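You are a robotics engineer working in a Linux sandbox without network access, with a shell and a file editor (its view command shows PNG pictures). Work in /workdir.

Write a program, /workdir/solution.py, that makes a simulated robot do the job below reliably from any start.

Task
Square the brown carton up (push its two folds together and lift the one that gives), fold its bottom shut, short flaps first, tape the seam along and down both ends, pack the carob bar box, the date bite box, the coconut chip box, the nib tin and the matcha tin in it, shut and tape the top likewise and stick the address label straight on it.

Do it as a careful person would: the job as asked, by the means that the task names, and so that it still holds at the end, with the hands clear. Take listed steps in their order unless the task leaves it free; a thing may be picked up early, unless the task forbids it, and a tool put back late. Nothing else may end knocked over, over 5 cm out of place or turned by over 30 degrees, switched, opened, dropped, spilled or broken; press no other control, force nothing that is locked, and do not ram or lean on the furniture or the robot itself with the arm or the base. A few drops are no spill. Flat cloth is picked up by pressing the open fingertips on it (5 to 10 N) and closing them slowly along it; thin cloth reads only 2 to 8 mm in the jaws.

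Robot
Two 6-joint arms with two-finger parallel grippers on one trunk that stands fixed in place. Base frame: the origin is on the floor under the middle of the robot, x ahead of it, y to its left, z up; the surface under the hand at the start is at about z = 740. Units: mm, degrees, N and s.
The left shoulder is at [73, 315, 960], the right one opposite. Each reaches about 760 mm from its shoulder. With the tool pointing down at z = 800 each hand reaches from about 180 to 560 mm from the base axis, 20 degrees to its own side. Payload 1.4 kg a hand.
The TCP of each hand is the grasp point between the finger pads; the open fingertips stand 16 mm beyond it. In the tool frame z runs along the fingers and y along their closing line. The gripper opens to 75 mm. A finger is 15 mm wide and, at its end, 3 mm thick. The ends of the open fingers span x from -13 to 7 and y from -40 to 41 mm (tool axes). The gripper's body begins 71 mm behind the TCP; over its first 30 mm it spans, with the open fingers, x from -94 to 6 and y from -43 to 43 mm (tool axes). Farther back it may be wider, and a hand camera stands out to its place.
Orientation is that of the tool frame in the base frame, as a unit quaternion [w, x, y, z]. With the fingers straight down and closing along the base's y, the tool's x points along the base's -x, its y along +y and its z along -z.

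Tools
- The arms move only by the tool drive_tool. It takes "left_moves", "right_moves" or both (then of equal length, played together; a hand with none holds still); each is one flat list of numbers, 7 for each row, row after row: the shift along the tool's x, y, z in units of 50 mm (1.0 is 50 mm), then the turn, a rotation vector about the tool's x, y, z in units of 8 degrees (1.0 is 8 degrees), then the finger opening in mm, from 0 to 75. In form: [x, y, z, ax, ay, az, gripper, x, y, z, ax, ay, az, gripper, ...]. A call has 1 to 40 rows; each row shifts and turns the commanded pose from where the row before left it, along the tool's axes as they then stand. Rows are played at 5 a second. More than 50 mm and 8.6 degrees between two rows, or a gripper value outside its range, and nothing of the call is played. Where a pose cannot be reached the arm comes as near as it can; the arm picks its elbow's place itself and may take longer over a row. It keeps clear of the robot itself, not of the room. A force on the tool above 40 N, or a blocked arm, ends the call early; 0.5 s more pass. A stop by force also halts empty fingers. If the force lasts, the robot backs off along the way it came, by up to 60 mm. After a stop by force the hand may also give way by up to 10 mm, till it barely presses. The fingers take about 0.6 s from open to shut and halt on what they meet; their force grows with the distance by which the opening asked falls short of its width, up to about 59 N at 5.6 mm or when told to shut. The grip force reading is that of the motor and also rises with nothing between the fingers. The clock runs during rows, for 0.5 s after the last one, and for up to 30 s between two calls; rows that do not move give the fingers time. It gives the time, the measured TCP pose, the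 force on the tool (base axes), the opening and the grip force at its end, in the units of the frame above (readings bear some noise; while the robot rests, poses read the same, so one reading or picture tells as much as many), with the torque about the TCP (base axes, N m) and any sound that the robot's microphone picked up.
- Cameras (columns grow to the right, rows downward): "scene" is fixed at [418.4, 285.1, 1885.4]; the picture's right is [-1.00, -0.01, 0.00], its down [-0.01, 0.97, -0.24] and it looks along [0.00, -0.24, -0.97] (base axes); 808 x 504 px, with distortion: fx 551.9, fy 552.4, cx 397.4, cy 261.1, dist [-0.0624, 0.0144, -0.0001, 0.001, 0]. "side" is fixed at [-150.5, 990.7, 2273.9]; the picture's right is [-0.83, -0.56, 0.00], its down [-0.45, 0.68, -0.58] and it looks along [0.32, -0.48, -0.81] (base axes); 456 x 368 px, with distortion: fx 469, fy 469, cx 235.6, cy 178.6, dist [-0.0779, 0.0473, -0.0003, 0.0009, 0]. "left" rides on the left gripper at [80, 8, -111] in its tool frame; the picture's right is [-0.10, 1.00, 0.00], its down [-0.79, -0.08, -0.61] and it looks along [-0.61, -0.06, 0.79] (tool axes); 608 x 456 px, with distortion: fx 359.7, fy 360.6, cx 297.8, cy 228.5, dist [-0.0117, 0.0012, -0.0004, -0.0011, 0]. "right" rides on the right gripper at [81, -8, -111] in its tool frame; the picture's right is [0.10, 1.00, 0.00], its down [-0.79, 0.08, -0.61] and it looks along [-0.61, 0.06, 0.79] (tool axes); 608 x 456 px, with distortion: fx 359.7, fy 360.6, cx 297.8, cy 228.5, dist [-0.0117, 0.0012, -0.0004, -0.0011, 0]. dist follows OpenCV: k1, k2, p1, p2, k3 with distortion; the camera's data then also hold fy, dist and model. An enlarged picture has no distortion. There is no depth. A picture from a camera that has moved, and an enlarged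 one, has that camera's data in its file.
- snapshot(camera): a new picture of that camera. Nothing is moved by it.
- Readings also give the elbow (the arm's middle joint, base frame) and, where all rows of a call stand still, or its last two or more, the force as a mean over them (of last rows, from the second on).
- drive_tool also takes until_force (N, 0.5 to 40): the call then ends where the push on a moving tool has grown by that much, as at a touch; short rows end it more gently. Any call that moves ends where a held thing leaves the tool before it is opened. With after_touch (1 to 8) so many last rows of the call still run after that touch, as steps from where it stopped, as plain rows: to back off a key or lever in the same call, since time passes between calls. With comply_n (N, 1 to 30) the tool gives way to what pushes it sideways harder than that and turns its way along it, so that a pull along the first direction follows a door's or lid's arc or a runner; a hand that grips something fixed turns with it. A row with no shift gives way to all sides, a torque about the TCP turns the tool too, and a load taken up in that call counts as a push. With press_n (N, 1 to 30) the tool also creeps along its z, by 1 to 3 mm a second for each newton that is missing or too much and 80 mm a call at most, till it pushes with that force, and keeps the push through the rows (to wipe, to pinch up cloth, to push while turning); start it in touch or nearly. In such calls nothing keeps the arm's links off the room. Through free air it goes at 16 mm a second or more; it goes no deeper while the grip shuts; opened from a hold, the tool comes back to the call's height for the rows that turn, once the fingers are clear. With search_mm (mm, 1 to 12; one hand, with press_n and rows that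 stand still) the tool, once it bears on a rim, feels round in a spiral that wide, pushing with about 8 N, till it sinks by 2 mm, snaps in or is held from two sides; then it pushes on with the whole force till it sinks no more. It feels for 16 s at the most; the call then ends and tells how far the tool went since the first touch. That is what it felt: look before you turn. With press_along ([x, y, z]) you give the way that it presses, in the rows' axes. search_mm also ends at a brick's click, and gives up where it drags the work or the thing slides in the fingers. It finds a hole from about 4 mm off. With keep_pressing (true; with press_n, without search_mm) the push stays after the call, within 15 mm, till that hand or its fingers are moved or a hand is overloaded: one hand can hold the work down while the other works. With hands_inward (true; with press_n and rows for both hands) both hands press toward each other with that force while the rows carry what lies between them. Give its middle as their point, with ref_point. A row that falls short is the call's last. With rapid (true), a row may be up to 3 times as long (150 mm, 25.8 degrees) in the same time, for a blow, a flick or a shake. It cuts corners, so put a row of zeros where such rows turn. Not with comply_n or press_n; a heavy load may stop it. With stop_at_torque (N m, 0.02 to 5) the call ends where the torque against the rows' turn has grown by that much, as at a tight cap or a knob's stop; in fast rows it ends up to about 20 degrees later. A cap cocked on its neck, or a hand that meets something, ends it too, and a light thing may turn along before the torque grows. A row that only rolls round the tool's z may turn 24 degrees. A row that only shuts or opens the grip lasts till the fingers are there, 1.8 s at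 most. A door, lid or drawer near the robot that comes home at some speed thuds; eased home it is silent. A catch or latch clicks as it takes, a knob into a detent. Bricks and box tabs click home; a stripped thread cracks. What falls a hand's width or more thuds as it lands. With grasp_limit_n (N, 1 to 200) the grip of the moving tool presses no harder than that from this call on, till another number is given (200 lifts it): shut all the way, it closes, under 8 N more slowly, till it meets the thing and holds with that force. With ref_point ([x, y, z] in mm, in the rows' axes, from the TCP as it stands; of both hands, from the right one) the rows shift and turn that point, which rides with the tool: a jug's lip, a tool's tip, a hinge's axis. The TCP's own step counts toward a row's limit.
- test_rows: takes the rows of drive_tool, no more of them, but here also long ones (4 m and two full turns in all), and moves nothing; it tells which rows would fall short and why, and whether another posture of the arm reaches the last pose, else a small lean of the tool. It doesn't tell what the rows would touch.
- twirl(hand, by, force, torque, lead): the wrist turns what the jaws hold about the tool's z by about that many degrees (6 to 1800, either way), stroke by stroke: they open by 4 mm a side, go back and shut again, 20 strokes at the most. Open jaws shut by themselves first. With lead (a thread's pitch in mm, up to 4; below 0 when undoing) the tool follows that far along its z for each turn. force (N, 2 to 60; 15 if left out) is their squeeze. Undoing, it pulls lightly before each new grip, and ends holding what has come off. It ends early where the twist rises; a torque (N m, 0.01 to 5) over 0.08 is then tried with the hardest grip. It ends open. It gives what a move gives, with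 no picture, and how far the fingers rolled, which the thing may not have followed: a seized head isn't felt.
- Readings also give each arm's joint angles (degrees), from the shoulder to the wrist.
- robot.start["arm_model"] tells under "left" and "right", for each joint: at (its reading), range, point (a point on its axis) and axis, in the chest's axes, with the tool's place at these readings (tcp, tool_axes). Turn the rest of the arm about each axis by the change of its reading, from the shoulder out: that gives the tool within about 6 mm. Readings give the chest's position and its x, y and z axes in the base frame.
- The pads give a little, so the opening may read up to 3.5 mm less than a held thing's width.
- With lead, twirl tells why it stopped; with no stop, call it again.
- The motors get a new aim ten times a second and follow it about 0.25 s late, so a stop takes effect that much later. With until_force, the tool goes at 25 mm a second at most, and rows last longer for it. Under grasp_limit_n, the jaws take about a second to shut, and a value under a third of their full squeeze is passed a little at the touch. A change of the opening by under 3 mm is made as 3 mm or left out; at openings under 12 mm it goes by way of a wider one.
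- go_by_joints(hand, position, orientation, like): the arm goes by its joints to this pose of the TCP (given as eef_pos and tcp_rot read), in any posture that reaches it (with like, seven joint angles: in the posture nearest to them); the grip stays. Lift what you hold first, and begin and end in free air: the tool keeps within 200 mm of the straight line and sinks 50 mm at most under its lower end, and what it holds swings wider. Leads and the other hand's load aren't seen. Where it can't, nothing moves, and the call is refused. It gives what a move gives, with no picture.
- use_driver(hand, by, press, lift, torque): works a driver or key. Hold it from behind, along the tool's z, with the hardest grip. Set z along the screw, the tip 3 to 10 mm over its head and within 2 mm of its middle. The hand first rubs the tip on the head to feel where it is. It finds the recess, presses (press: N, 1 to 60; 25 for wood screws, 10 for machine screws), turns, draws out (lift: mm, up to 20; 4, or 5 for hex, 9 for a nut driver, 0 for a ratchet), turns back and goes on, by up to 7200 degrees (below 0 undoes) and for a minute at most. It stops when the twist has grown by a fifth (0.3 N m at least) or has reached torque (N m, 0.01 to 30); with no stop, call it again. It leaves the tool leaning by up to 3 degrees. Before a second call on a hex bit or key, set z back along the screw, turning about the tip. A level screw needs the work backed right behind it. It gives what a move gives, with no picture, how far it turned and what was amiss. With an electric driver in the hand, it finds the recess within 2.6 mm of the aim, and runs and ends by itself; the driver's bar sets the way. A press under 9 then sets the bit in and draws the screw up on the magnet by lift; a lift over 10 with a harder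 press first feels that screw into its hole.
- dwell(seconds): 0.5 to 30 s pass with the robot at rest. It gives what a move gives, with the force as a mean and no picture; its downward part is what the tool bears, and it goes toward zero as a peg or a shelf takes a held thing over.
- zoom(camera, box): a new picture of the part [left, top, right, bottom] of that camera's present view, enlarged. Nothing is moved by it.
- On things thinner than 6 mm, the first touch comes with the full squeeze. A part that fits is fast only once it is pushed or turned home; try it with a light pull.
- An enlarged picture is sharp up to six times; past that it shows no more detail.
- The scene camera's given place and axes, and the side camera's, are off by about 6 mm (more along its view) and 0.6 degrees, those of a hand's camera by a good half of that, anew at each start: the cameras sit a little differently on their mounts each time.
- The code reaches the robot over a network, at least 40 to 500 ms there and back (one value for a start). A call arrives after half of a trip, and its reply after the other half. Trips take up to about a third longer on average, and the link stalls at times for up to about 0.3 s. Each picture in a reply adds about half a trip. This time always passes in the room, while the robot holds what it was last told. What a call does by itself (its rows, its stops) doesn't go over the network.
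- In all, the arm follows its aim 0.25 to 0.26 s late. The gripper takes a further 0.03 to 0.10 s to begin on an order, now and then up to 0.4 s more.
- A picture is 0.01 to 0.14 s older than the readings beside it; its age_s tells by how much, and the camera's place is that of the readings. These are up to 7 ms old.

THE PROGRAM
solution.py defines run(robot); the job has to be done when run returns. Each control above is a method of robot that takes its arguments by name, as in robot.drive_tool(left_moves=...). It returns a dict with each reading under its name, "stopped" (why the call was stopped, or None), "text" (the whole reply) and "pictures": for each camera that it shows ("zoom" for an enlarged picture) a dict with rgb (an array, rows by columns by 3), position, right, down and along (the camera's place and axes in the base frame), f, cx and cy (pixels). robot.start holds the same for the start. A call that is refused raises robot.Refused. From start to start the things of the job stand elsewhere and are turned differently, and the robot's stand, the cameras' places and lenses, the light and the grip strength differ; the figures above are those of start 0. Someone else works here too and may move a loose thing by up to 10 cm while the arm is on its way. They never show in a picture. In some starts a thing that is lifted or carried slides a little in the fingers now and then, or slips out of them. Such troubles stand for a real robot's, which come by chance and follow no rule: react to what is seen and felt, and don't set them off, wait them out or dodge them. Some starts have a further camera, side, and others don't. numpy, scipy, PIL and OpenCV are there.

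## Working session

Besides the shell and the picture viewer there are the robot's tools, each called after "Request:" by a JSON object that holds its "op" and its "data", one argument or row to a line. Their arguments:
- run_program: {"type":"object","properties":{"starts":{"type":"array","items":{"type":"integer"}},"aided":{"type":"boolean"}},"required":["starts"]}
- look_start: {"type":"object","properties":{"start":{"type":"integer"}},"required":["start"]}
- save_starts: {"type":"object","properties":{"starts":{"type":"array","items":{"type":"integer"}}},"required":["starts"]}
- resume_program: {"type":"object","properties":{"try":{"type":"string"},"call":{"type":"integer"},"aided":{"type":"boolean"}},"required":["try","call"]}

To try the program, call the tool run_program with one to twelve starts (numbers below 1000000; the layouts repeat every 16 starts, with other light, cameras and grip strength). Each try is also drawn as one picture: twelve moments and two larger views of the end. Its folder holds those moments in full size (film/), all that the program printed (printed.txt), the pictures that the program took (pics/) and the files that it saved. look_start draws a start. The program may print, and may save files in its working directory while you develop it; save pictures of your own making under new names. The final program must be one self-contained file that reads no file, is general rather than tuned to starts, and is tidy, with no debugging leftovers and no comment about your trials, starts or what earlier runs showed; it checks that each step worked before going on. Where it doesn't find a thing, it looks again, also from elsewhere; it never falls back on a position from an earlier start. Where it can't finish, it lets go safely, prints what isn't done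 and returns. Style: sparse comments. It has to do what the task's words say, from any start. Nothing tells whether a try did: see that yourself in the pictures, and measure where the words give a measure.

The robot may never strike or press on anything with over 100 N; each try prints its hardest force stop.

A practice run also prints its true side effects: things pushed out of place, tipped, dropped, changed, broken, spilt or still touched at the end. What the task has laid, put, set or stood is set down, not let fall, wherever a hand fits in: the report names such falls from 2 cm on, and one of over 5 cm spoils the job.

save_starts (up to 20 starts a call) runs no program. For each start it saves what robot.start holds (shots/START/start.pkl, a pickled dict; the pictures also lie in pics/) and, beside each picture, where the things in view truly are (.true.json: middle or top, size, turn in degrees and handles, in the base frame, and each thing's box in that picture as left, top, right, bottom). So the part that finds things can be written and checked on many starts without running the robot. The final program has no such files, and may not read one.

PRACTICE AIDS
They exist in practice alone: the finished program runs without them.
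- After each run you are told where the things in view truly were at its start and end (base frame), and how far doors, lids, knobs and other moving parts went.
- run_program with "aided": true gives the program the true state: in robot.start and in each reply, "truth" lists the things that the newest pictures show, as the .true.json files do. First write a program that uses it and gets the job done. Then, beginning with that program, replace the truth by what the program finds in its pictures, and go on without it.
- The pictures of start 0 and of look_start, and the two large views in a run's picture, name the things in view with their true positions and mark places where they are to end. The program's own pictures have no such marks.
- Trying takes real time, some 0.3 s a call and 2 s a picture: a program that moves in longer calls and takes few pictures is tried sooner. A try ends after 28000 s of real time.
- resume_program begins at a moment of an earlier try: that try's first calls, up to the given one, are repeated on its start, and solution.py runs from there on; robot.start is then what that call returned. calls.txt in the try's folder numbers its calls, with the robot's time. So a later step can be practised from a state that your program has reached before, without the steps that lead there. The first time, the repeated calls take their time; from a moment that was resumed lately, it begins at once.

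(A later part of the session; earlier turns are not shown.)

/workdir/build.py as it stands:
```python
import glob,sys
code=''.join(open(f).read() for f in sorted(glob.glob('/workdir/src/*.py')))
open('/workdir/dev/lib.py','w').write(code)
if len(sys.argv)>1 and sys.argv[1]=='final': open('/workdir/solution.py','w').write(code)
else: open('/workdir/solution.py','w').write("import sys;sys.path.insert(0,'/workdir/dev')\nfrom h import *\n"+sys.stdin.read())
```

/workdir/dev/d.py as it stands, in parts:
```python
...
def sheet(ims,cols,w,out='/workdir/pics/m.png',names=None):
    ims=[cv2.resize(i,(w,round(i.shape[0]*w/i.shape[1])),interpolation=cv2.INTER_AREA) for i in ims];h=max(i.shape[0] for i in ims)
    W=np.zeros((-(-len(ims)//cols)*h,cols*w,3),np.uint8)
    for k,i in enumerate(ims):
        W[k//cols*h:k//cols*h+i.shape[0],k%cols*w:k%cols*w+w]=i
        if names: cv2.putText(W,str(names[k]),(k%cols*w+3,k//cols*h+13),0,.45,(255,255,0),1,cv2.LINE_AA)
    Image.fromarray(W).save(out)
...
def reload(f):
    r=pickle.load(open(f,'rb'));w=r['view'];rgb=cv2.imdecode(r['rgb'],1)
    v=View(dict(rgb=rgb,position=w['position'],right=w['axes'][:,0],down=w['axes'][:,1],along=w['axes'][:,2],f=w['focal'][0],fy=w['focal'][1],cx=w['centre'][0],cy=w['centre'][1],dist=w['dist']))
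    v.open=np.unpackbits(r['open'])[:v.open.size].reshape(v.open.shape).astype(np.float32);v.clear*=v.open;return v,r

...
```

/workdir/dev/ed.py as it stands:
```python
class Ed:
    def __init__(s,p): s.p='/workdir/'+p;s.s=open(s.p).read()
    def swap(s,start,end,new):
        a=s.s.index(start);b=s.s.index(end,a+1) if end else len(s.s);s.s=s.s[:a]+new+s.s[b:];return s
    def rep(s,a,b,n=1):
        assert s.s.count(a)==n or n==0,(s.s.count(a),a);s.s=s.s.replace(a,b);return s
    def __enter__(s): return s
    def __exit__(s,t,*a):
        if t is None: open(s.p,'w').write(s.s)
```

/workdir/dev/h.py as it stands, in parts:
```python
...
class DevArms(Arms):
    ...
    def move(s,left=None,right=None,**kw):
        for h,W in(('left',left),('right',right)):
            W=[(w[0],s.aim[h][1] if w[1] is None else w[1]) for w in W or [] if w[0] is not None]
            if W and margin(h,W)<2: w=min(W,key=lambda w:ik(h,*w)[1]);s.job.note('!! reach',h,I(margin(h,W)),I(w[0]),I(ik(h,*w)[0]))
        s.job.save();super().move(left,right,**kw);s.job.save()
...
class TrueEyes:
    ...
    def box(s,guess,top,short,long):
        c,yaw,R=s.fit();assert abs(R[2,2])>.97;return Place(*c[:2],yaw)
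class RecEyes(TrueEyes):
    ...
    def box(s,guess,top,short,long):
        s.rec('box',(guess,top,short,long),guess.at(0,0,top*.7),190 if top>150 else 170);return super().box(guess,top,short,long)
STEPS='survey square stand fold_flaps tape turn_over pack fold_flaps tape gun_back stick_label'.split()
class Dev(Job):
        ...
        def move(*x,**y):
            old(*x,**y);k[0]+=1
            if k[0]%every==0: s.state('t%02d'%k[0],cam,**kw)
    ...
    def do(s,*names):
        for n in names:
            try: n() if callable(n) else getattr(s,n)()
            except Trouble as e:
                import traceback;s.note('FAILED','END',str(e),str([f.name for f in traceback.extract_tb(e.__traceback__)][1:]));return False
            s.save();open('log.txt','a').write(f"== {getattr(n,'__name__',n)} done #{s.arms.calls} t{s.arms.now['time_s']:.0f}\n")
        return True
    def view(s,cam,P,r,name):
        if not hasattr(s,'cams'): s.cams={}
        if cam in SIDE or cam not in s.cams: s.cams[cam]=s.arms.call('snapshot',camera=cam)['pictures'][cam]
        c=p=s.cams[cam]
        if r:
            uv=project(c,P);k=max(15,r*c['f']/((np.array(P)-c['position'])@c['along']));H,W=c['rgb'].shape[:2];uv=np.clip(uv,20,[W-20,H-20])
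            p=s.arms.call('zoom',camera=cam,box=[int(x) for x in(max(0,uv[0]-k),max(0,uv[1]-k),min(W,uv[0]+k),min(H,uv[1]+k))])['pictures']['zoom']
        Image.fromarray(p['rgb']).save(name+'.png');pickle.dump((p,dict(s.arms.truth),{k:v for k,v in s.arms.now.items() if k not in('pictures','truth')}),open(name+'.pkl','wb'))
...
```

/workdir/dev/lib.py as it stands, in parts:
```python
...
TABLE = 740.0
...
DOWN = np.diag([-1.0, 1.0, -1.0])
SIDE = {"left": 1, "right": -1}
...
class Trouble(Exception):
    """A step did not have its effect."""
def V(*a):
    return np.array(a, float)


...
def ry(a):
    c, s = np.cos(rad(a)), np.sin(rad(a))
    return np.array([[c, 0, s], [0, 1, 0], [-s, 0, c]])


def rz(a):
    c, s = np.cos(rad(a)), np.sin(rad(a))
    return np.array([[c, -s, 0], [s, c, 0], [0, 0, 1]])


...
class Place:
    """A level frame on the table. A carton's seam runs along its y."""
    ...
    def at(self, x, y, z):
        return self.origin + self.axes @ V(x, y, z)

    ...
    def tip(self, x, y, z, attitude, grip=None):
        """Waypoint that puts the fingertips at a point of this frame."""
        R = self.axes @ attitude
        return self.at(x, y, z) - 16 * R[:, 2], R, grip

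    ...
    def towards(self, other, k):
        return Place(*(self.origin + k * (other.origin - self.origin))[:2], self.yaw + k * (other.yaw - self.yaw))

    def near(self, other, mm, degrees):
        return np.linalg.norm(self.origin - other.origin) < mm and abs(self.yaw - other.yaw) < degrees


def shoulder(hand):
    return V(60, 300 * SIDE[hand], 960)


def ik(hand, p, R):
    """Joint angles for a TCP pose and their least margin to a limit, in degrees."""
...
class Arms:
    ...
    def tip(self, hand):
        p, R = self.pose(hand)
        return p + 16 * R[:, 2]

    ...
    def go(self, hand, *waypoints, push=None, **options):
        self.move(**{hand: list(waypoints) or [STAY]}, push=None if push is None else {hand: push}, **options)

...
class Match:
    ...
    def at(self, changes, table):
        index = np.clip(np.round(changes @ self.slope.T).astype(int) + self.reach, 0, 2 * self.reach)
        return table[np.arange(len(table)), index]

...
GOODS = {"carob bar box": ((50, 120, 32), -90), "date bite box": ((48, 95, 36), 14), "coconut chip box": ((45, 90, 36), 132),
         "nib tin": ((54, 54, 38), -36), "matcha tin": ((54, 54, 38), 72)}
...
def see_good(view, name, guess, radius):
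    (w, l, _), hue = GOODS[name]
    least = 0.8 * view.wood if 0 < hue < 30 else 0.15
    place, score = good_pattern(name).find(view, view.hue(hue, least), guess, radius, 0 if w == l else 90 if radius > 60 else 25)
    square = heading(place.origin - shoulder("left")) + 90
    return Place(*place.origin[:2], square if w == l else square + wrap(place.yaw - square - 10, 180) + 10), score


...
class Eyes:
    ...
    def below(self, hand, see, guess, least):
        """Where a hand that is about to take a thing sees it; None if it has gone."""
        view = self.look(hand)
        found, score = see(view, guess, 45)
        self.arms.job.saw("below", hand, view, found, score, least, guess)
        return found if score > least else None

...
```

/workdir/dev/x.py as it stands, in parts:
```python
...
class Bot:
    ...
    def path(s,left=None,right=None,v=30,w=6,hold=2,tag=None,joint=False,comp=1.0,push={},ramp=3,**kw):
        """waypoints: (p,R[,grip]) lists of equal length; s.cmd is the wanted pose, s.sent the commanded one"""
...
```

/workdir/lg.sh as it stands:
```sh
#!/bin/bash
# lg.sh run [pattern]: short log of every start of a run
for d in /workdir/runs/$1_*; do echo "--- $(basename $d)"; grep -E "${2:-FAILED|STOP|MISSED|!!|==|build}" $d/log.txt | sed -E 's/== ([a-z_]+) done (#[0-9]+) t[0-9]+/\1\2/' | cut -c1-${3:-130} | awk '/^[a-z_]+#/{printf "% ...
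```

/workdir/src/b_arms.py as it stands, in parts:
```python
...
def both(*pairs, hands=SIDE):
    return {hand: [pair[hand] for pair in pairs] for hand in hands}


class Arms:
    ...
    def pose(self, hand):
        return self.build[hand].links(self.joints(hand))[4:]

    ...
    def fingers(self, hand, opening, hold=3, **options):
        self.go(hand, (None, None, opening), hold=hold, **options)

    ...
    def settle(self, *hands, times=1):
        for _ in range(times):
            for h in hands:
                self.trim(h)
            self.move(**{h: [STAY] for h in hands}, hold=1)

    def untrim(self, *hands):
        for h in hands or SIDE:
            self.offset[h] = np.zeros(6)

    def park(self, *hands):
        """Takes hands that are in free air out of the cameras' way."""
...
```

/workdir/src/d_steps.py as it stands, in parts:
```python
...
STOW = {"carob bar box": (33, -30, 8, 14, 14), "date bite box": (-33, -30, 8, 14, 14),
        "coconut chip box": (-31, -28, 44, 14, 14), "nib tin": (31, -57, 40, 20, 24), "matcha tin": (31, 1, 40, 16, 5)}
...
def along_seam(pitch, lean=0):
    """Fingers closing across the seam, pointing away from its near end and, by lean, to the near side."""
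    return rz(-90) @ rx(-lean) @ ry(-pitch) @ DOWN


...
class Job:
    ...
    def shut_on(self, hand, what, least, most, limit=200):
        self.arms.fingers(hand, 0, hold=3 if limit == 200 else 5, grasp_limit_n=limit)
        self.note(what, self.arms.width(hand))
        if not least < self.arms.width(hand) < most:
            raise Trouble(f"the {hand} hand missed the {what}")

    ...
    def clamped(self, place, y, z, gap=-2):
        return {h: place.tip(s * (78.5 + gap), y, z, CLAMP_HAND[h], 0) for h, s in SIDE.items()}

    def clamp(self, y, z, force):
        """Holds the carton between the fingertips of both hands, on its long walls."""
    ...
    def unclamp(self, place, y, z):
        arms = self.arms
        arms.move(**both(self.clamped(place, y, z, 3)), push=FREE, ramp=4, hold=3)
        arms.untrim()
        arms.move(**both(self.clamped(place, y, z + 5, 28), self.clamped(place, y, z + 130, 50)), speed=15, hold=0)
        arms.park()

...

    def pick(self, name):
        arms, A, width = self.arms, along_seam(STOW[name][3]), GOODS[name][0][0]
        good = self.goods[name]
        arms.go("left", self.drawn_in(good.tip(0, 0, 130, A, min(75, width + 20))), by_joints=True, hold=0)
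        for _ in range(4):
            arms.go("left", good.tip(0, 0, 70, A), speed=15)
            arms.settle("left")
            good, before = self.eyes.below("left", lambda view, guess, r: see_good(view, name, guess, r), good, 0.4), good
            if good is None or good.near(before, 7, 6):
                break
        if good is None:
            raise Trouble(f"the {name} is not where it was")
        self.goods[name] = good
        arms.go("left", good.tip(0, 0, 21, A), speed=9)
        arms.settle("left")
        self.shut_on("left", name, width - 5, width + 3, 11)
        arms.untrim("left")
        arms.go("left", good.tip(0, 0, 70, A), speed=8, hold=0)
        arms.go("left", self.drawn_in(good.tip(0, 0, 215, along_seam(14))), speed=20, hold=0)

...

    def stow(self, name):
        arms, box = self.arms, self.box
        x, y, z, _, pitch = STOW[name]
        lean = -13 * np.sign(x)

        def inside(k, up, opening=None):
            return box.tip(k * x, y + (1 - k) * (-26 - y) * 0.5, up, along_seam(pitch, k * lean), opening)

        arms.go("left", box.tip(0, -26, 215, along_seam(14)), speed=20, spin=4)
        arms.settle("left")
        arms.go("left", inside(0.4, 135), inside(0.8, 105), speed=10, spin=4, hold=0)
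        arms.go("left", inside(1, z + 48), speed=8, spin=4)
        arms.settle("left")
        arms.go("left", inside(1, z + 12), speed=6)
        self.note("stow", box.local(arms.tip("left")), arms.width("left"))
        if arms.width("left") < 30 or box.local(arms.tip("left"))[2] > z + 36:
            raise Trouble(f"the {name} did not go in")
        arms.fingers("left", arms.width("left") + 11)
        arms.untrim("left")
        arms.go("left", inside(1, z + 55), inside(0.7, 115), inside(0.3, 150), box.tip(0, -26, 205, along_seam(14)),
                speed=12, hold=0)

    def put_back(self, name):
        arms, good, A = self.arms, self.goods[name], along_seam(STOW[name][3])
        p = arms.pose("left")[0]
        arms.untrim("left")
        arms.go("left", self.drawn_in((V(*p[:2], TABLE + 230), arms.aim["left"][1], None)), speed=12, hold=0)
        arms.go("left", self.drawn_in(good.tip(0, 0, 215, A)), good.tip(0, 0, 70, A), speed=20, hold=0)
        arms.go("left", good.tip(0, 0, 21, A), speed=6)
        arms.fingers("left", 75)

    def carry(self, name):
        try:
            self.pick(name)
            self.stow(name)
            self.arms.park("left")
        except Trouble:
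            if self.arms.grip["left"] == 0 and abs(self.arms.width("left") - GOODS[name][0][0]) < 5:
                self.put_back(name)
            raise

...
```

Request:
{"op": "resume_program", "data": {
  "try": "119_start5",
  "call": 316
}}

```text
start 5: the program ran to its end; ended at 831 s after 96 calls; force stops 0; side effects: none; picture: runs/122_start5/film.png
truly, at the start (base frame, mm): brown carton middle [338.0, 24.0, 742.0], turned -76.0 degrees; carob bar box middle [219.0, 287.0, 764.0], turned -87.0 degrees; brown carton inside top [295.0, 13.0, 818.0], turned -76.0 degrees; date bite box middle [298.0, 291.0, 766.0], turned -87.0 degrees; coconut chip box middle [373.0, 296.0, 766.0], turned -87.0 degrees; nib tin middle [443.0, 345.0, 767.0], turned -87.0 degrees; matcha tin middle [448.0, 255.0, 767.0], turned -87.0 degrees; address label middle [627.0, -322.0, 815.0], turned -104.0 degrees; brown carton left bottom flap middle [247.0, 37.0, 748.0], turned to 0.0 degrees (shut 90.0, open 0.0); brown carton front bottom flap middle [252.0, 2.0, 742.0], turned to 0.0 degrees (shut 90.0, open 0.0); brown carton left wall middle [330.0, 58.0, 748.0], turned to 2.0 degrees (shut 90.0, open 0.0); brown carton back bottom flap middle [290.0, -143.0, 751.0], turned to 0.0 degrees (shut 90.0, open 0.0); brown carton back wall middle [376.0, -121.0, 751.0], turned to 178.0 degrees (shut 90.0, open 0.0); snack board middle [328.0, 293.0, 744.0], turned -87.0 degrees; brown carton left top flap middle [412.0, 79.0, 748.0], turned to 0.0 degrees (shut 90.0, open 0.0); brown carton front top flap middle [424.0, 46.0, 742.0], turned to 0.0 degrees (shut 90.0, open 0.0)
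truly, at the end (base frame, mm): brown carton middle [311.0, -20.0, 792.0], turned 102.0 degrees; carob bar box middle [219.0, 287.0, 764.0], turned -87.0 degrees; brown carton inside top [386.0, -4.0, 748.0], turned 102.0 degrees; date bite box middle [298.0, 291.0, 766.0], turned -87.0 degrees; coconut chip box middle [373.0, 296.0, 766.0], turned -87.0 degrees; nib tin middle [443.0, 345.0, 767.0], turned -87.0 degrees; matcha tin middle [448.0, 255.0, 767.0], turned -87.0 degrees; address label middle [627.0, -322.0, 815.0], turned -104.0 degrees; red tape gun middle [365.0, -376.0, 777.0], turned 43.0 degrees; snack board middle [328.0, 293.0, 744.0], turned -87.0 degrees; brown carton right top flap middle [363.0, 105.0, 877.0], turned to 1.3 degrees (shut 90.0, open 0.0); tape gun board middle [366.0, -351.0, 744.0], turned -94.0 degrees; brown carton right wall middle [363.0, 106.0, 792.0], turned to 89.7 degrees (shut 90.0, open 0.0); brown carton left top flap middle [410.0, -112.0, 877.0], turned to 1.2 degrees (shut 90.0, open 0.0); brown carton left wall middle [410.0, -113.0, 792.0], turned to 89.7 degrees (shut 90.0, open 0.0); brown carton front top flap middle [312.0, -20.0, 881.0], turned to 1.4 degrees (shut 90.0, open 0.0)
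truly, parts that move: brown carton left bottom flap turns from 90 (shut) to 0 (open) degrees: 0 at the start, 0 to 0 on the way, 0 at the end; brown carton front bottom flap turns from 90 (shut) to 0 (open) degrees: 0 at the start, 0 to 0 on the way, 0 at the end; brown carton left wall turns from 90 (shut) to 0 (open) degrees: 2 at the start, 2 to 89.7 on the way, 89.7 at the end; brown carton back bottom flap turns from 90 (shut) to 0 (open) degrees: 0 at the start, 0 to 0 on the way, 0 at the end; brown carton back wall turns from 90 (shut) to 0 (open) degrees: 178 at the start, 178 to 178 on the way, 178 at the end; brown carton left top flap turns from 90 (shut) to 0 (open) degrees: 0 at the start, 0 to 1.2 on the way, 1.2 at the end; brown carton front top flap turns from 90 (shut) to 0 (open) degrees: 0 at the start, 0 to 1.4 on the way, 1.4 at the end; brown carton right top flap turns from 90 (shut) to 0 (open) degrees: 1.3 at the start, 1.3 to 1.3 on the way, 1.3 at the end
resumed at 316 err 2.84
218 275 14 0 . . . . | 218 275 14 10 . . . . | 218 275 14 20 . . . . | 218 275 0 0 . . . . | 218 275 0 12 . . . . | 218 275 -14 0 . . . . | 218 275 -14 12 . . . . | 218 275 25 12 . . . . | 
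200 275 14 0 35 . . . | 200 275 14 10 . . . . | 200 275 14 20 . . . 9 | 200 275 0 0 35 . . . | 200 275 0 12 . . . . | 200 275 -14 0 39 6 . . | 200 275 -14 12 . . . . | 200 275 25 12 . . . . | 
215 230 14 0 . . . . | 215 230 14 10 . . . . | 215 230 14 20 . . . . | 215 230 0 0 . . . . | 215 230 0 12 . . . . | 215 230 -14 0 4 . . . | 215 230 -14 12 . . . . | 215 230 25 12 . . . . | 
every row is in reach
```

```bash
cd /workdir/dev; python - <<'E'
from ed import Ed
with Ed('src/d_steps.py') as e:
    e.swap("    def pick(self, name):","    def stow(self, name):",'''    def above(self, name, z, opening=None):
        """The left hand's waypoint over a good. It leans away from the robot's stand and, high up, stays within reach."""
        good = self.goods[name]
        lean = np.clip((275 - good.origin[0]) / 5, 0, 11)
        p, R, _ = good.tip(lean * max(z - 45, 0) / 45, 0, z, along_seam(STOW[name][3] if z < 200 else 14, lean))
        return self.drawn_in(p, R, opening) if z > 100 else (p, R, opening)

    def drawn_in(self, p, R, opening=None):
        way = (shoulder("left") - p) * V(1, 1, 0)
        return next(((p + k * way, R, opening) for k in np.linspace(0, 0.4, 21) if ik("left", p + k * way, R)[1] > 3), (p, R, opening))

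    def pick(self, name):
        arms, width = self.arms, GOODS[name][0][0]
        arms.go("left", self.above(name, 130, min(75, width + 20)), by_joints=True, hold=0)
        for _ in range(4):
            arms.go("left", self.above(name, 70), speed=15)
            arms.settle("left")
            before = self.goods[name]
            good = self.eyes.below("left", lambda view, guess, r: see_good(view, name, guess, r), before, 0.4)
            if good is None:
                raise Trouble(f"the {name} is not where it was")
            self.goods[name] = good
            if good.near(before, 7, 6):
                break
        arms.go("left", self.above(name, 21), speed=9)
        arms.settle("left")
        self.shut_on("left", name, width - 5, width + 3, 11)
        arms.untrim("left")
        arms.go("left", self.above(name, 70), speed=8, hold=0)
        arms.go("left", self.above(name, 215), speed=20, hold=0)

''')
    e.swap("    def put_back(self, name):","    def carry(self",'''    def put_back(self, name):
        arms = self.arms
        arms.untrim("left")
        arms.go("left", self.drawn_in(V(*arms.pose("left")[0][:2], TABLE + 230), arms.aim["left"][1]), speed=12, hold=0)
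        arms.go("left", self.above(name, 215), self.above(name, 70), speed=20, hold=0)
        arms.go("left", self.above(name, 21), speed=6)
        arms.fingers("left", 75)

''')
E
cat >> h.py <<'E'
    def ends(s):
        """turns the finished carton so that the hands' cameras see both ends"""
        a=s.arms;s.view('scene',s.box.at(0,0,100),150,'end');b=s.box;g=Place(400,-20,10)
        s.clamp(0,70,7)
        a.move(**both(*[s.clamped(b.towards(g,k),0,74) for k in(.25,.5,.75,1)]),speed=8,spin=3,push={h:-k*7*g.axes[:,0]*.9 for h,k in SIDE.items()},ramp=15)
        s.unclamp(g,0,74)
        for h,k in SIDE.items():
            R=rz(g.yaw-k*65)@ry(-28)@DOWN;p=g.at(0,113*k,50)-R@(V(80,8*k,-111)+250*V(-.39,0,.92))
            a.go(h,(p,R,75),by_joints=True,hold=3);s.view(h,None,0,'end_'+h);a.park(h)
E
cd ..; python build.py <<'E'
def run(robot):
    j=Dev(robot);j.quiet='all'
    if j.do(*STEPS): j.do('ends')
    else: j.view('scene',j.box.at(0,0,100),170,'end')
E
python -c "import sys;sys.path.insert(0,'dev');import h"
```

```text
(no output)
```

Request:
{"op": "run_program", "data": {
  "starts": [4,5,6,7,8,10],
  "aided": true
}}

```text
start 4: the program ran to its end; ended at 1029 s after 432 calls; force stops 0; side effects: none; picture: runs/123_start4/film.png
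truly, at the start (base frame, mm): brown carton middle [421.0, -58.0, 742.0], turned -78.0 degrees; carob bar box middle [328.0, 232.0, 764.0], turned -95.0 degrees; brown carton inside top [377.0, -67.0, 818.0], turned -78.0 degrees; date bite box middle [408.0, 225.0, 766.0], turned -95.0 degrees; coconut chip box middle [482.0, 218.0, 766.0], turned -95.0 degrees; nib tin middle [558.0, 256.0, 767.0], turned -95.0 degrees; matcha tin middle [550.0, 167.0, 767.0], turned -95.0 degrees; address label middle [706.0, -408.0, 815.0], turned -86.0 degrees; brown carton front bottom flap middle [334.0, -76.0, 742.0], turned to 0.0 degrees (shut 90.0, open 0.0); brown carton left bottom flap middle [330.0, -40.0, 748.0], turned to 0.0 degrees (shut 90.0, open 0.0); brown carton left wall middle [414.0, -23.0, 748.0], turned to 2.0 degrees (shut 90.0, open 0.0); brown carton back bottom flap middle [364.0, -222.0, 751.0], turned to 0.0 degrees (shut 90.0, open 0.0); brown carton back wall middle [451.0, -205.0, 751.0], turned to 178.0 degrees (shut 90.0, open 0.0); brown carton left top flap middle [497.0, -6.0, 748.0], turned to 0.0 degrees (shut 90.0, open 0.0); brown carton front top flap middle [508.0, -40.0, 742.0], turned to 0.0 degrees (shut 90.0, open 0.0); brown carton back top flap middle [538.0, -187.0, 751.0], turned to 0.0 degrees (shut 90.0, open 0.0)
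truly, at the end (base frame, mm): brown carton middle [302.0, -44.0, 792.0], turned 103.0 degrees; carob bar box middle [328.0, 232.0, 764.0], turned -95.0 degrees; brown carton inside top [377.0, -28.0, 748.0], turned 103.0 degrees; date bite box middle [408.0, 225.0, 766.0], turned -95.0 degrees; coconut chip box middle [482.0, 218.0, 766.0], turned -95.0 degrees; nib tin middle [558.0, 256.0, 767.0], turned -95.0 degrees; matcha tin middle [550.0, 167.0, 767.0], turned -95.0 degrees; address label middle [706.0, -408.0, 815.0], turned -86.0 degrees; brown carton left top flap middle [401.0, -133.0, 877.0], turned to 1.2 degrees (shut 90.0, open 0.0); red tape gun middle [473.0, -524.0, 777.0], turned 34.0 degrees; tape gun board middle [468.0, -499.0, 744.0], turned -101.0 degrees; brown carton right top flap middle [352.0, 84.0, 877.0], turned to 1.2 degrees (shut 90.0, open 0.0); snack board middle [438.0, 222.0, 744.0], turned -95.0 degrees; brown carton left wall middle [401.0, -134.0, 792.0], turned to 87.5 degrees (shut 90.0, open 0.0); brown carton front top flap middle [303.0, -44.0, 881.0], turned to 1.4 degrees (shut 90.0, open 0.0); brown carton right wall middle [352.0, 85.0, 792.0], turned to 87.5 degrees (shut 90.0, open 0.0)
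truly, parts that move: brown carton front bottom flap turns from 90 (shut) to 0 (open) degrees: 0 at the start, -10.9 to 90.3 on the way, 90.2 at the end; brown carton left bottom flap turns from 90 (shut) to 0 (open) degrees: 0 at the start, 0 to 102.5 on the way, 89.9 at the end; brown carton left wall turns from 90 (shut) to 0 (open) degrees: 2 at the start, 2 to 135 on the way, 87.5 at the end; brown carton back bottom flap turns from 90 (shut) to 0 (open) degrees: 0 at the start, -33.6 to 90.3 on the way, 90.2 at the end; brown carton back wall turns from 90 (shut) to 0 (open) degrees: 178 at the start, 45 to 178 on the way, 92.5 at the end; brown carton left top flap turns from 90 (shut) to 0 (open) degrees: 0 at the start, 0 to 1.9 on the way, 1.2 at the end; brown carton front top flap turns from 90 (shut) to 0 (open) degrees: 0 at the start, -0.6 to 1.9 on the way, 1.4 at the end; brown carton back top flap turns from 90 (shut) to 0 (open) degrees: 0 at the start, -1.5 to 3.1 on the way, 1.3 at the end
#430 FAILED END the carob bar box could not be packed ['pack']

start 5: the program ran to its end; ended at 1917 s after 802 calls; force stops 0; side effects: parcel is still touched; parcel back is still touched; picture: runs/123_start5/film.png
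truly, at the start (base frame, mm): brown carton middle [338.0, 24.0, 742.0], turned -76.0 degrees; carob bar box middle [219.0, 287.0, 764.0], turned -87.0 degrees; brown carton inside top [295.0, 13.0, 818.0], turned -76.0 degrees; date bite box middle [298.0, 291.0, 766.0], turned -87.0 degrees; coconut chip box middle [373.0, 296.0, 766.0], turned -87.0 degrees; nib tin middle [443.0, 345.0, 767.0], turned -87.0 degrees; matcha tin middle [448.0, 255.0, 767.0], turned -87.0 degrees; address label middle [627.0, -322.0, 815.0], turned -104.0 degrees; brown carton left bottom flap middle [247.0, 37.0, 748.0], turned to 0.0 degrees (shut 90.0, open 0.0); brown carton front bottom flap middle [252.0, 2.0, 742.0], turned to 0.0 degrees (shut 90.0, open 0.0); brown carton left wall middle [330.0, 58.0, 748.0], turned to 2.0 degrees (shut 90.0, open 0.0); brown carton back bottom flap middle [290.0, -143.0, 751.0], turned to 0.0 degrees (shut 90.0, open 0.0); brown carton back wall middle [376.0, -121.0, 751.0], turned to 178.0 degrees (shut 90.0, open 0.0); snack board middle [328.0, 293.0, 744.0], turned -87.0 degrees; brown carton left top flap middle [412.0, 79.0, 748.0], turned to 0.0 degrees (shut 90.0, open 0.0); brown carton front top flap middle [424.0, 46.0, 742.0], turned to 0.0 degrees (shut 90.0, open 0.0)
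truly, at the end (base frame, mm): brown carton middle [402.0, -82.0, 792.0], turned 148.0 degrees; carob bar box middle [484.0, 4.0, 762.0], turned -31.0 degrees; brown carton inside top [443.0, -17.0, 748.0], turned 148.0 degrees; date bite box middle [445.0, -61.0, 764.0], turned 149.0 degrees; coconut chip box middle [442.0, -60.0, 800.0], turned 150.0 degrees; nib tin middle [505.0, -16.0, 799.0], turned -122.0 degrees; matcha tin middle [456.0, 16.0, 796.0], turned -117.0 degrees; address label middle [423.0, -46.0, 845.0], turned -121.0 degrees; brown carton back wall middle [483.0, 49.0, 792.0], turned to 90.2 degrees (shut 90.0, open 0.0); brown carton back top flap middle [463.0, 17.0, 843.0], turned to 90.2 degrees (shut 90.0, open 0.0); brown carton front top flap middle [422.0, -49.0, 843.0], turned to 90.2 degrees (shut 90.0, open 0.0); brown carton front bottom flap middle [422.0, -49.0, 742.0], turned to 90.0 degrees (shut 90.0, open 0.0); brown carton back bottom flap middle [463.0, 17.0, 742.0], turned to 90.0 degrees (shut 90.0, open 0.0); brown carton right top flap middle [380.0, 22.0, 839.0], turned to 89.9 degrees (shut 90.0, open 0.0); brown carton left top flap middle [505.0, -55.0, 839.0], turned to 89.9 degrees (shut 90.0, open 0.0); brown carton right bottom flap middle [380.0, 22.0, 745.0], turned to 89.7 degrees (shut 90.0, open 0.0)
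truly, parts that move: brown carton left bottom flap turns from 90 (shut) to 0 (open) degrees: 0 at the start, 0 to 98.3 on the way, 89.7 at the end; brown carton front bottom flap turns from 90 (shut) to 0 (open) degrees: 0 at the start, -5.4 to 90.3 on the way, 90 at the end; brown carton left wall turns from 90 (shut) to 0 (open) degrees: 2 at the start, 2 to 135 on the way, 89.8 at the end; brown carton back bottom flap turns from 90 (shut) to 0 (open) degrees: 0 at the start, -33.1 to 90.3 on the way, 90 at the end; brown carton back wall turns from 90 (shut) to 0 (open) degrees: 178 at the start, 45 to 178 on the way, 90.2 at the end; brown carton left top flap turns from 90 (shut) to 0 (open) degrees: 0 at the start, -3.2 to 96.7 on the way, 89.9 at the end; brown carton front top flap turns from 90 (shut) to 0 (open) degrees: 0 at the start, 0 to 90.3 on the way, 90.2 at the end; brown carton right bottom flap turns from 90 (shut) to 0 (open) degrees: -0 at the start, -0 to 95.8 on the way, 89.7 at the end
#802 FAILED END the left hand cannot reach there ['ends', 'move', 'move']

start 6: the program ran to its end; ended at 1441 s after 648 calls; force stops 0; side effects: parcel is still touched; parcel back is still touched; picture: runs/123_start6/film.png
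truly, at the start (base frame, mm): brown carton middle [360.0, 95.0, 742.0], turned -108.0 degrees; carob bar box middle [279.0, 341.0, 764.0], turned -89.0 degrees; brown carton inside top [318.0, 109.0, 818.0], turned -108.0 degrees; date bite box middle [359.0, 342.0, 766.0], turned -89.0 degrees; coconut chip box middle [434.0, 343.0, 766.0], turned -89.0 degrees; nib tin middle [505.0, 389.0, 767.0], turned -89.0 degrees; matcha tin middle [506.0, 299.0, 767.0], turned -89.0 degrees; address label middle [659.0, -270.0, 815.0], turned -70.0 degrees; brown carton back bottom flap middle [229.0, -19.0, 751.0], turned to 0.0 degrees (shut 90.0, open 0.0); brown carton back wall middle [313.0, -47.0, 751.0], turned to 178.0 degrees (shut 90.0, open 0.0); snack board middle [389.0, 343.0, 744.0], turned -89.0 degrees; brown carton back top flap middle [397.0, -75.0, 751.0], turned to 0.0 degrees (shut 90.0, open 0.0); brown carton front bottom flap middle [276.0, 123.0, 742.0], turned to 0.0 degrees (shut 90.0, open 0.0); brown carton left bottom flap middle [291.0, 155.0, 748.0], turned to 0.0 degrees (shut 90.0, open 0.0); brown carton left wall middle [371.0, 128.0, 748.0], turned to 2.0 degrees (shut 90.0, open 0.0); brown carton front top flap middle [445.0, 67.0, 742.0], turned to 0.0 degrees (shut 90.0, open 0.0)
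truly, at the end (base frame, mm): brown carton middle [416.0, -99.0, 792.0], turned 149.0 degrees; carob bar box middle [495.0, -18.0, 763.0], turned 150.0 degrees; brown carton inside top [456.0, -34.0, 748.0], turned 149.0 degrees; date bite box middle [457.0, -78.0, 764.0], turned 150.0 degrees; coconut chip box middle [458.0, -77.0, 800.0], turned 152.0 degrees; nib tin middle [527.0, -28.0, 799.0], turned -143.0 degrees; matcha tin middle [461.0, 2.0, 796.0], turned -115.0 degrees; address label middle [442.0, -56.0, 845.0], turned -120.0 degrees; brown carton back wall middle [490.0, 35.0, 792.0], turned to 92.6 degrees (shut 90.0, open 0.0); brown carton back top flap middle [470.0, 3.0, 843.0], turned to 90.2 degrees (shut 90.0, open 0.0); brown carton front top flap middle [436.0, -67.0, 843.0], turned to 90.2 degrees (shut 90.0, open 0.0); brown carton front bottom flap middle [436.0, -67.0, 742.0], turned to 90.0 degrees (shut 90.0, open 0.0); brown carton back bottom flap middle [470.0, 3.0, 742.0], turned to 90.0 degrees (shut 90.0, open 0.0); brown carton right top flap middle [391.0, 7.0, 839.0], turned to 89.9 degrees (shut 90.0, open 0.0); brown carton left top flap middle [515.0, -71.0, 839.0], turned to 89.9 degrees (shut 90.0, open 0.0); brown carton left bottom flap middle [515.0, -71.0, 745.0], turned to 89.7 degrees (shut 90.0, open 0.0)
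truly, parts that move: brown carton back bottom flap turns from 90 (shut) to 0 (open) degrees: 0 at the start, -31.1 to 90.3 on the way, 90 at the end; brown carton back wall turns from 90 (shut) to 0 (open) degrees: 178 at the start, 45 to 178 on the way, 92.6 at the end; brown carton back top flap turns from 90 (shut) to 0 (open) degrees: 0 at the start, -2.4 to 90.3 on the way, 90.2 at the end; brown carton front bottom flap turns from 90 (shut) to 0 (open) degrees: 0 at the start, -12.3 to 90.3 on the way, 90 at the end; brown carton left bottom flap turns from 90 (shut) to 0 (open) degrees: 0 at the start, 0 to 96.7 on the way, 89.7 at the end; brown carton left wall turns from 90 (shut) to 0 (open) degrees: 2 at the start, 2 to 135 on the way, 87.4 at the end; brown carton front top flap turns from 90 (shut) to 0 (open) degrees: 0 at the start, -0.3 to 90.3 on the way, 90.2 at the end; brown carton left top flap turns from 90 (shut) to 0 (open) degrees: 0 at the start, -7.5 to 103.9 on the way, 89.9 at the end
#648 FAILED END the left hand cannot reach there ['ends', 'move', 'move']

start 7: the program ran to its end; ended at 1331 s after 625 calls; force stops 0; side effects: none; picture: runs/123_start7/film.png
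truly, at the start (base frame, mm): brown carton middle [467.0, -21.0, 742.0], turned -70.0 degrees; carob bar box middle [320.0, 240.0, 764.0], turned -83.0 degrees; brown carton inside top [425.0, -36.0, 818.0], turned -70.0 degrees; date bite box middle [399.0, 249.0, 766.0], turned -83.0 degrees; coconut chip box middle [474.0, 258.0, 766.0], turned -83.0 degrees; nib tin middle [540.0, 312.0, 767.0], turned -83.0 degrees; matcha tin middle [550.0, 222.0, 767.0], turned -83.0 degrees; address label middle [753.0, -364.0, 815.0], turned -94.0 degrees; brown carton left bottom flap middle [375.0, -17.0, 748.0], turned to 0.0 degrees (shut 90.0, open 0.0); brown carton front bottom flap middle [384.0, -52.0, 742.0], turned to 0.0 degrees (shut 90.0, open 0.0); brown carton left wall middle [455.0, 12.0, 748.0], turned to 2.0 degrees (shut 90.0, open 0.0); brown carton back bottom flap middle [435.0, -192.0, 751.0], turned to 0.0 degrees (shut 90.0, open 0.0); brown carton back wall middle [519.0, -162.0, 751.0], turned to 178.0 degrees (shut 90.0, open 0.0); brown carton left top flap middle [535.0, 41.0, 748.0], turned to 0.0 degrees (shut 90.0, open 0.0); snack board middle [429.0, 253.0, 744.0], turned -83.0 degrees; brown carton front top flap middle [550.0, 10.0, 742.0], turned to 0.0 degrees (shut 90.0, open 0.0)
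truly, at the end (base frame, mm): brown carton middle [410.0, -81.0, 792.0], turned 151.0 degrees; carob bar box middle [486.0, 2.0, 763.0], turned -29.0 degrees; brown carton inside top [447.0, -14.0, 748.0], turned 151.0 degrees; date bite box middle [453.0, -58.0, 764.0], turned -30.0 degrees; coconut chip box middle [445.0, -59.0, 800.0], turned -30.0 degrees; nib tin middle [506.0, -8.0, 799.0], turned -115.0 degrees; matcha tin middle [454.0, 20.0, 796.0], turned -102.0 degrees; address label middle [753.0, -364.0, 815.0], turned -94.0 degrees; red tape gun middle [476.0, -455.0, 777.0], turned 40.0 degrees; tape gun board middle [465.0, -424.0, 744.0], turned -106.0 degrees; snack board middle [429.0, 253.0, 744.0], turned -83.0 degrees; brown carton front top flap middle [429.0, -48.0, 843.0], turned to 90.3 degrees (shut 90.0, open 0.0); brown carton right wall middle [349.0, 41.0, 792.0], turned to 89.8 degrees (shut 90.0, open 0.0); brown carton right top flap middle [383.0, 22.0, 839.0], turned to 90.0 degrees (shut 90.0, open 0.0)
truly, parts that move: brown carton left bottom flap turns from 90 (shut) to 0 (open) degrees: 0 at the start, 0 to 105.1 on the way, 89.7 at the end; brown carton front bottom flap turns from 90 (shut) to 0 (open) degrees: 0 at the start, -12.1 to 90.3 on the way, 90 at the end; brown carton left wall turns from 90 (shut) to 0 (open) degrees: 2 at the start, 2 to 135 on the way, 89.8 at the end; brown carton back bottom flap turns from 90 (shut) to 0 (open) degrees: 0 at the start, -31.5 to 90.3 on the way, 90 at the end; brown carton back wall turns from 90 (shut) to 0 (open) degrees: 178 at the start, 45 to 178 on the way, 90.2 at the end; brown carton left top flap turns from 90 (shut) to 0 (open) degrees: 0 at the start, -1.6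 to 100.6 on the way, 90 at the end; brown carton front top flap turns from 90 (shut) to 0 (open) degrees: 0 at the start, -12.7 to 90.3 on the way, 90.3 at the end; brown carton back top flap turns from 90 (shut) to 0 (open) degrees: 0 at the start, -1.4 to 90.3 on the way, 90.3 at the end
#623 FAILED END the tape gun would not go back ['gun_back']

start 8: the program ran to its end; ended at 1478 s after 735 calls; force stops 0; side effects: parcel is still touched; parcel back is still touched; picture: runs/123_start8/film.png
truly, at the start (base frame, mm): brown carton middle [444.0, -37.0, 742.0], turned -101.0 degrees; carob bar box middle [327.0, 254.0, 764.0], turned -85.0 degrees; brown carton inside top [400.0, -28.0, 818.0], turned -101.0 degrees; date bite box middle [407.0, 261.0, 766.0], turned -85.0 degrees; coconut chip box middle [482.0, 267.0, 766.0], turned -85.0 degrees; nib tin middle [549.0, 318.0, 767.0], turned -85.0 degrees; matcha tin middle [557.0, 229.0, 767.0], turned -85.0 degrees; address label middle [740.0, -357.0, 815.0], turned -85.0 degrees; brown carton back bottom flap middle [329.0, -168.0, 751.0], turned to 0.0 degrees (shut 90.0, open 0.0); brown carton front bottom flap middle [356.0, -20.0, 742.0], turned to 0.0 degrees (shut 90.0, open 0.0); brown carton left bottom flap middle [366.0, 14.0, 748.0], turned to 0.0 degrees (shut 90.0, open 0.0); brown carton back wall middle [416.0, -184.0, 751.0], turned to 178.0 degrees (shut 90.0, open 0.0); snack board middle [437.0, 263.0, 744.0], turned -85.0 degrees; brown carton left wall middle [450.0, -2.0, 748.0], turned to 2.0 degrees (shut 90.0, open 0.0); brown carton back top flap middle [503.0, -200.0, 751.0], turned to 0.0 degrees (shut 90.0, open 0.0); brown carton front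 top flap middle [531.0, -53.0, 742.0], turned to 0.0 degrees (shut 90.0, open 0.0)
truly, at the end (base frame, mm): brown carton middle [403.0, -70.0, 792.0], turned 150.0 degrees; carob bar box middle [481.0, 13.0, 762.0], turned -30.0 degrees; brown carton inside top [442.0, -4.0, 748.0], turned 150.0 degrees; date bite box middle [444.0, -51.0, 764.0], turned -30.0 degrees; coconut chip box middle [443.0, -50.0, 800.0], turned 150.0 degrees; nib tin middle [514.0, -5.0, 799.0], turned -112.0 degrees; matcha tin middle [450.0, 31.0, 796.0], turned -107.0 degrees; address label middle [427.0, -30.0, 845.0], turned -120.0 degrees; brown carton back wall middle [480.0, 63.0, 792.0], turned to 90.0 degrees (shut 90.0, open 0.0); brown carton back top flap middle [461.0, 30.0, 843.0], turned to 90.2 degrees (shut 90.0, open 0.0); brown carton front top flap middle [422.0, -37.0, 843.0], turned to 90.2 degrees (shut 90.0, open 0.0); brown carton front bottom flap middle [422.0, -37.0, 742.0], turned to 90.0 degrees (shut 90.0, open 0.0); brown carton back bottom flap middle [461.0, 30.0, 742.0], turned to 90.0 degrees (shut 90.0, open 0.0); brown carton right top flap middle [378.0, 33.0, 839.0], turned to 89.9 degrees (shut 90.0, open 0.0); brown carton left top flap middle [506.0, -40.0, 839.0], turned to 89.9 degrees (shut 90.0, open 0.0); brown carton left bottom flap middle [506.0, -40.0, 745.0], turned to 89.7 degrees (shut 90.0, open 0.0)
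truly, parts that move: brown carton back bottom flap turns from 90 (shut) to 0 (open) degrees: 0 at the start, -32.9 to 90.3 on the way, 90 at the end; brown carton front bottom flap turns from 90 (shut) to 0 (open) degrees: 0 at the start, 0 to 90.3 on the way, 90 at the end; brown carton left bottom flap turns from 90 (shut) to 0 (open) degrees: 0 at the start, 0 to 98.4 on the way, 89.7 at the end; brown carton back wall turns from 90 (shut) to 0 (open) degrees: 178 at the start, 45 to 178 on the way, 90 at the end; brown carton left wall turns from 90 (shut) to 0 (open) degrees: 2 at the start, 2 to 135 on the way, 90 at the end; brown carton back top flap turns from 90 (shut) to 0 (open) degrees: 0 at the start, -1.5 to 90.3 on the way, 90.2 at the end; brown carton front top flap turns from 90 (shut) to 0 (open) degrees: 0 at the start, -14.1 to 90.3 on the way, 90.2 at the end; brown carton left top flap turns from 90 (shut) to 0 (open) degrees: 0 at the start, -7.4 to 101.5 on the way, 89.9 at the end
#735 FAILED END the left hand cannot reach there ['ends', 'move', 'move']

start 10: the program ran to its end; ended at 1578 s after 682 calls; force stops 0; side effects: parcel is still touched; parcel back is still touched; picture: runs/123_start10/film.png
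truly, at the start (base frame, mm): brown carton middle [339.0, -28.0, 742.0], turned -88.0 degrees; carob bar box middle [232.0, 255.0, 764.0], turned -86.0 degrees; brown carton inside top [295.0, -30.0, 818.0], turned -88.0 degrees; date bite box middle [312.0, 260.0, 766.0], turned -86.0 degrees; coconut chip box middle [387.0, 265.0, 766.0], turned -86.0 degrees; nib tin middle [456.0, 314.0, 767.0], turned -86.0 degrees; matcha tin middle [462.0, 224.0, 767.0], turned -86.0 degrees; address label middle [610.0, -352.0, 815.0], turned -108.0 degrees; snack board middle [342.0, 262.0, 744.0], turned -86.0 degrees; brown carton left wall middle [338.0, 7.0, 748.0], turned to 2.0 degrees (shut 90.0, open 0.0); brown carton back wall middle [344.0, -178.0, 751.0], turned to 178.0 degrees (shut 90.0, open 0.0); brown carton front bottom flap middle [251.0, -31.0, 742.0], turned to 0.0 degrees (shut 90.0, open 0.0); brown carton left bottom flap middle [253.0, 4.0, 748.0], turned to 0.0 degrees (shut 90.0, open 0.0); brown carton back bottom flap middle [255.0, -181.0, 751.0], turned to 0.0 degrees (shut 90.0, open 0.0); brown carton front top flap middle [428.0, -26.0, 742.0], turned to 0.0 degrees (shut 90.0, open 0.0); brown carton left top flap middle [423.0, 9.0, 748.0], turned to 0.0 degrees (shut 90.0, open 0.0)
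truly, at the end (base frame, mm): brown carton middle [375.0, -92.0, 792.0], turned 150.0 degrees; carob bar box middle [450.0, -7.0, 763.0], turned -29.0 degrees; brown carton inside top [413.0, -26.0, 748.0], turned 150.0 degrees; date bite box middle [414.0, -70.0, 764.0], turned -30.0 degrees; coconut chip box middle [411.0, -73.0, 800.0], turned 149.0 degrees; nib tin middle [477.0, -24.0, 799.0], turned -115.0 degrees; matcha tin middle [418.0, 14.0, 796.0], turned -104.0 degrees; address label middle [398.0, -53.0, 845.0], turned -120.0 degrees; brown carton back wall middle [447.0, 43.0, 792.0], turned to 92.5 degrees (shut 90.0, open 0.0); brown carton back top flap middle [427.0, 10.0, 843.0], turned to 90.2 degrees (shut 90.0, open 0.0); brown carton front top flap middle [394.0, -59.0, 843.0], turned to 90.2 degrees (shut 90.0, open 0.0); brown carton back bottom flap middle [427.0, 10.0, 742.0], turned to 90.0 degrees (shut 90.0, open 0.0); brown carton front bottom flap middle [394.0, -59.0, 742.0], turned to 90.0 degrees (shut 90.0, open 0.0); brown carton left top flap middle [473.0, -63.0, 839.0], turned to 89.9 degrees (shut 90.0, open 0.0); brown carton right top flap middle [348.0, 14.0, 839.0], turned to 89.9 degrees (shut 90.0, open 0.0); brown carton left bottom flap middle [473.0, -63.0, 745.0], turned to 89.7 degrees (shut 90.0, open 0.0)
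truly, parts that move: brown carton left wall turns from 90 (shut) to 0 (open) degrees: 2 at the start, 2 to 135 on the way, 87.5 at the end; brown carton back wall turns from 90 (shut) to 0 (open) degrees: 178 at the start, 45 to 178 on the way, 92.5 at the end; brown carton front bottom flap turns from 90 (shut) to 0 (open) degrees: 0 at the start, -12.8 to 90.3 on the way, 90 at the end; brown carton left bottom flap turns from 90 (shut) to 0 (open) degrees: 0 at the start, 0 to 97.6 on the way, 89.7 at the end; brown carton back bottom flap turns from 90 (shut) to 0 (open) degrees: 0 at the start, -32.9 to 90.3 on the way, 90 at the end; brown carton front top flap turns from 90 (shut) to 0 (open) degrees: 0 at the start, -9.6 to 90.3 on the way, 90.2 at the end; brown carton left top flap turns from 90 (shut) to 0 (open) degrees: 0 at the start, -4.7 to 96.7 on the way, 89.9 at the end; brown carton right top flap turns from 90 (shut) to 0 (open) degrees: -0 at the start, -3.6 to 103.8 on the way, 89.9 at the end
#682 FAILED END the left hand cannot reach there ['ends', 'move', 'move']
```

```bash
cd /workdir; ./lg.sh 123 'FAILED|STOP|MISSED| label -?[0-9]' 110 | grep -v "'ends'" | awk '{k=$0;sub(/^#[0-9]+ /,"",k); if(k!=p)print; p=k}'; grep -E "tape gun|below right" runs/123_start7/log.txt | tail -9 | cut -c1-80; sed -n '/turn_over done/,$p' runs/123_start4/log.txt | head -14 | cut -c1-150
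```

```text
--- 123_start10
#94 FAILED raise_fold the fold did not rise
#108 FAILED raise_fold a finger slipped over the fold
#673 label -32,-1,0 0
--- 123_start4
#81 FAILED raise_fold the fold did not rise
#341 FAILED carry a pose was out of reach
#430 FAILED END the carob bar box could not be packed ['pack']
--- 123_start5
#149 STOP stopped in row 6 (left hand): the held thing left the tool; the commanded pose is now the measured o
#150 FAILED crease_far stopped in row 6 (left hand): the held thing left the tool; the commanded pose is now t
#359 FAILED carry the left hand missed the carob bar box
#376 FAILED carry a pose was out of reach
#793 label -35,1,0 1
--- 123_start6
#343 STOP stopped in row 8 (left hand): the held thing left the tool; the commanded pose is now the measured o
#344 FAILED carry stopped in row 8 (left hand): the held thing left the tool; the commanded pose is now the 
#639 label -26,-2,0 0
--- 123_start7
#94 FAILED raise_fold the fold did not rise
#588 MISSED below right 462,-449,39 0.37 err 1,4,0
#588 FAILED grasp_gun the tape gun is not where it was
#598 MISSED below right 462,-449,39 0.34 err 1,4,0
#598 FAILED grasp_gun the tape gun is not where it was
#608 MISSED below right 461,-448,41 0.36 err 0,5,1
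#608 FAILED grasp_gun the tape gun is not where it was
#618 MISSED below right 461,-450,39 0.35 err 0,3,0
#618 FAILED grasp_gun the tape gun is not where it was
#623 FAILED END the tape gun would not go back ['gun_back']
--- 123_start8
#268 FAILED run_tape a pose was out of reach
#419 MISSED below left 401,250,4 0.38 err -1,4,-1
#419 FAILED carry the date bite box is not where it was
#450 MISSED below left 450,295,173 0.24 err -26,43,-12
#450 FAILED carry the coconut chip box is not where it was
#693 MISSED below right 732,-381,-1 0.29 err 0,-15,-6
#726 label -31,1,0 0
#598 MISSED below right 462,-449,39 0.34 err 1,4,0
#598 FAILED grasp_gun the tape gun is not where it was
#604 saw tape gun scene 461,-453,40 0.86 err -4,0,0
#608 MISSED below right 461,-448,41 0.36 err 0,5,1
#608 FAILED grasp_gun the tape gun is not where it was
#614 saw tape gun scene 461,-453,40 0.86 err -4,0,0
#618 MISSED below right 461,-450,39 0.35 err 0,3,0
#618 FAILED grasp_gun the tape gun is not where it was
#623 FAILED END the tape gun would not go back ['gun_back']
== turn_over done #310 t681
#314 flap 3
#321 saw carton scene 390,-29,12 4 5,-1,1,2 0.83 err 2,-2,-1 true l88 b1 f1 l1 r1
#322 saw carob bar box scene 337,224,-5 0.85 err -2,-4,0
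#326 saw below left 336,231,175 0.72 err -1,7,-1
#329 saw below left 334,223,-4 0.68 err -2,-8,2
#332 saw below left 336,231,175 0.73 err 2,8,-2
#335 saw below left 334,223,-5 0.69 err -2,-8,0
#336 ## left hand out of reach, approached as far as the arm can: row 14 (row 14: joint 6 at its end (1 is at the shoulder); short by 2.0 mm and 5.0 d
#338 ## left hand out of reach, approached as far as the arm can: row 12 (row 12: joint 6 at its end (1 is at the shoulder); short by 2.0 mm and 5.0 d
#340 ## left hand out of reach, approached as far as the arm can: row 12 (row 12: joint 6 at its end (1 is at the shoulder); short by 1.0 mm and 5.0 d
#341 FAILED carry a pose was out of reach
#347 saw carton scene 390,-30,12 4 5,-1,1,2 0.84 err 2,-1,-1 true l88 b1 f1 l1 r1
#348 saw carob bar box scene 337,224,-4 0.85 err -2,-4,1
```

```bash
cd /workdir; sed -n '/^#25[5-9]/,/^#30[0-9]/p' runs/123_start8/log.txt | grep -E "##|FAILED|saw|!!|^#26" | sed -E 's/ (rip|snap)//g; s/out of reach, approached as far as the arm can//' | cut -c1-130 | tail -9; echo; sed -n '/^#34[0-9]/,/^#39[0-9]/p' runs/123_start5/log.txt | sed -E 's/out of reach, approached as far as the arm can//' | cut -c1-110 | head -14; echo; sed -n '/^#33[5-9]/,/^#36[0-9]/p' runs/123_start6/log.txt | cut -c1-90 | head -9; cd dev; python - <<'E'
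from d import *
ims=[]
for f in('123_start7/saw_0588','123_start8/saw_0419','123_start8/saw_0450','123_start8/saw_0693'):
    v,r=reload(f'../runs/{f}_below.pkl');ims.append(v.rgb)
ims+=[np.array(Image.open(f'../runs/123_start{s}/inhand.png')) for s in(5,6,8,10)]
sheet(ims,4,300)
E
```

```text
#262 roll 120,-61,-43 -5,0 -> 116,-61 22
#263 ## right hand : row 10 (row 10: the arm would meet the other arm; short by 10.0 mm and 0.0 degrees)
#266 ## left hand : row 3 (row 3: the arm would meet the other arm; short by 19.0 mm and 3.0 degrees)
#266 ## right hand : row 3 (row 3: the arm would meet the other arm; short by 9.0 mm and 1.0 degrees)
#268 FAILED run_tape a pose was out of reach
#285 saw tape gun scene 503,-436,45 0.86 err -3,0,0
#286 saw carton scene 461,-21,60 0 49,45,90,81 0.81 err -1,1,0 true l90 b90 - l90 -
#287 saw tape gun scene 503,-436,45 0.86 err -3,0,0
#291 saw below right 501,-438,45 0.74 err -2,-2,0

#340 flap 3
#347 saw carton scene 390,-7,13 0 3,1,2,1 0.86 err 1,1,1 true l90 b0 f1 l1 r1
#348 saw carob bar box scene 218,274,5 0.89 err -3,-6,2
#352 saw below left 215,275,4 0.79 err -3,1,-1
#355 carob bar box 53
#359 FAILED carry the left hand missed the carob bar box
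#365 saw carton scene 390,-7,13 0 3,1,2,1 0.86 err 1,1,1 true l90 b0 f1 l1 r1
#366 saw carob bar box scene 216,274,5 0.89 err -3,-5,1
#370 saw below left 212,275,4 0.79 err -4,1,-1
#371 ## left hand : row 6 (row 6: the arm would meet the robot's body; short by 5.0 mm and 0.0 degrees)
#373 ## left hand : row 1 (row 1: the arm would meet the robot's body; short by 8.0 mm and 1.0 degrees)
#375 ## left hand : row 1 (row 1: the arm would meet the robot's body; short by 7.0 mm and 1.0 degrees)
#376 FAILED carry a pose was out of reach
#382 saw carton scene 390,-7,13 0 3,1,2,1 0.86 err 1,1,1 true - b0 f1 l1 r1

#338 saw below left 353,348,180 0.80 err -1,-1,-1
#341 date bite box 47
#343 STOP stopped in row 8 (left hand): the held thing left the tool; the commanded pose i
#344 FAILED carry stopped in row 8 (left hand): the held thing left the tool; the commande
#345 !! reach left 2 352,332,1025 -7,6,87,86,104,83
#350 saw carton scene 388,-9,13 2 0,2,2,1 0.87 err -2,-1,-1 true - b0 f1 l1 r0
#351 saw date bite box scene 357,350,178 0.71 err 2,-2,-1
#355 saw below left 356,349,178 0.80 err -1,-1,0
#358 date bite box 47
```

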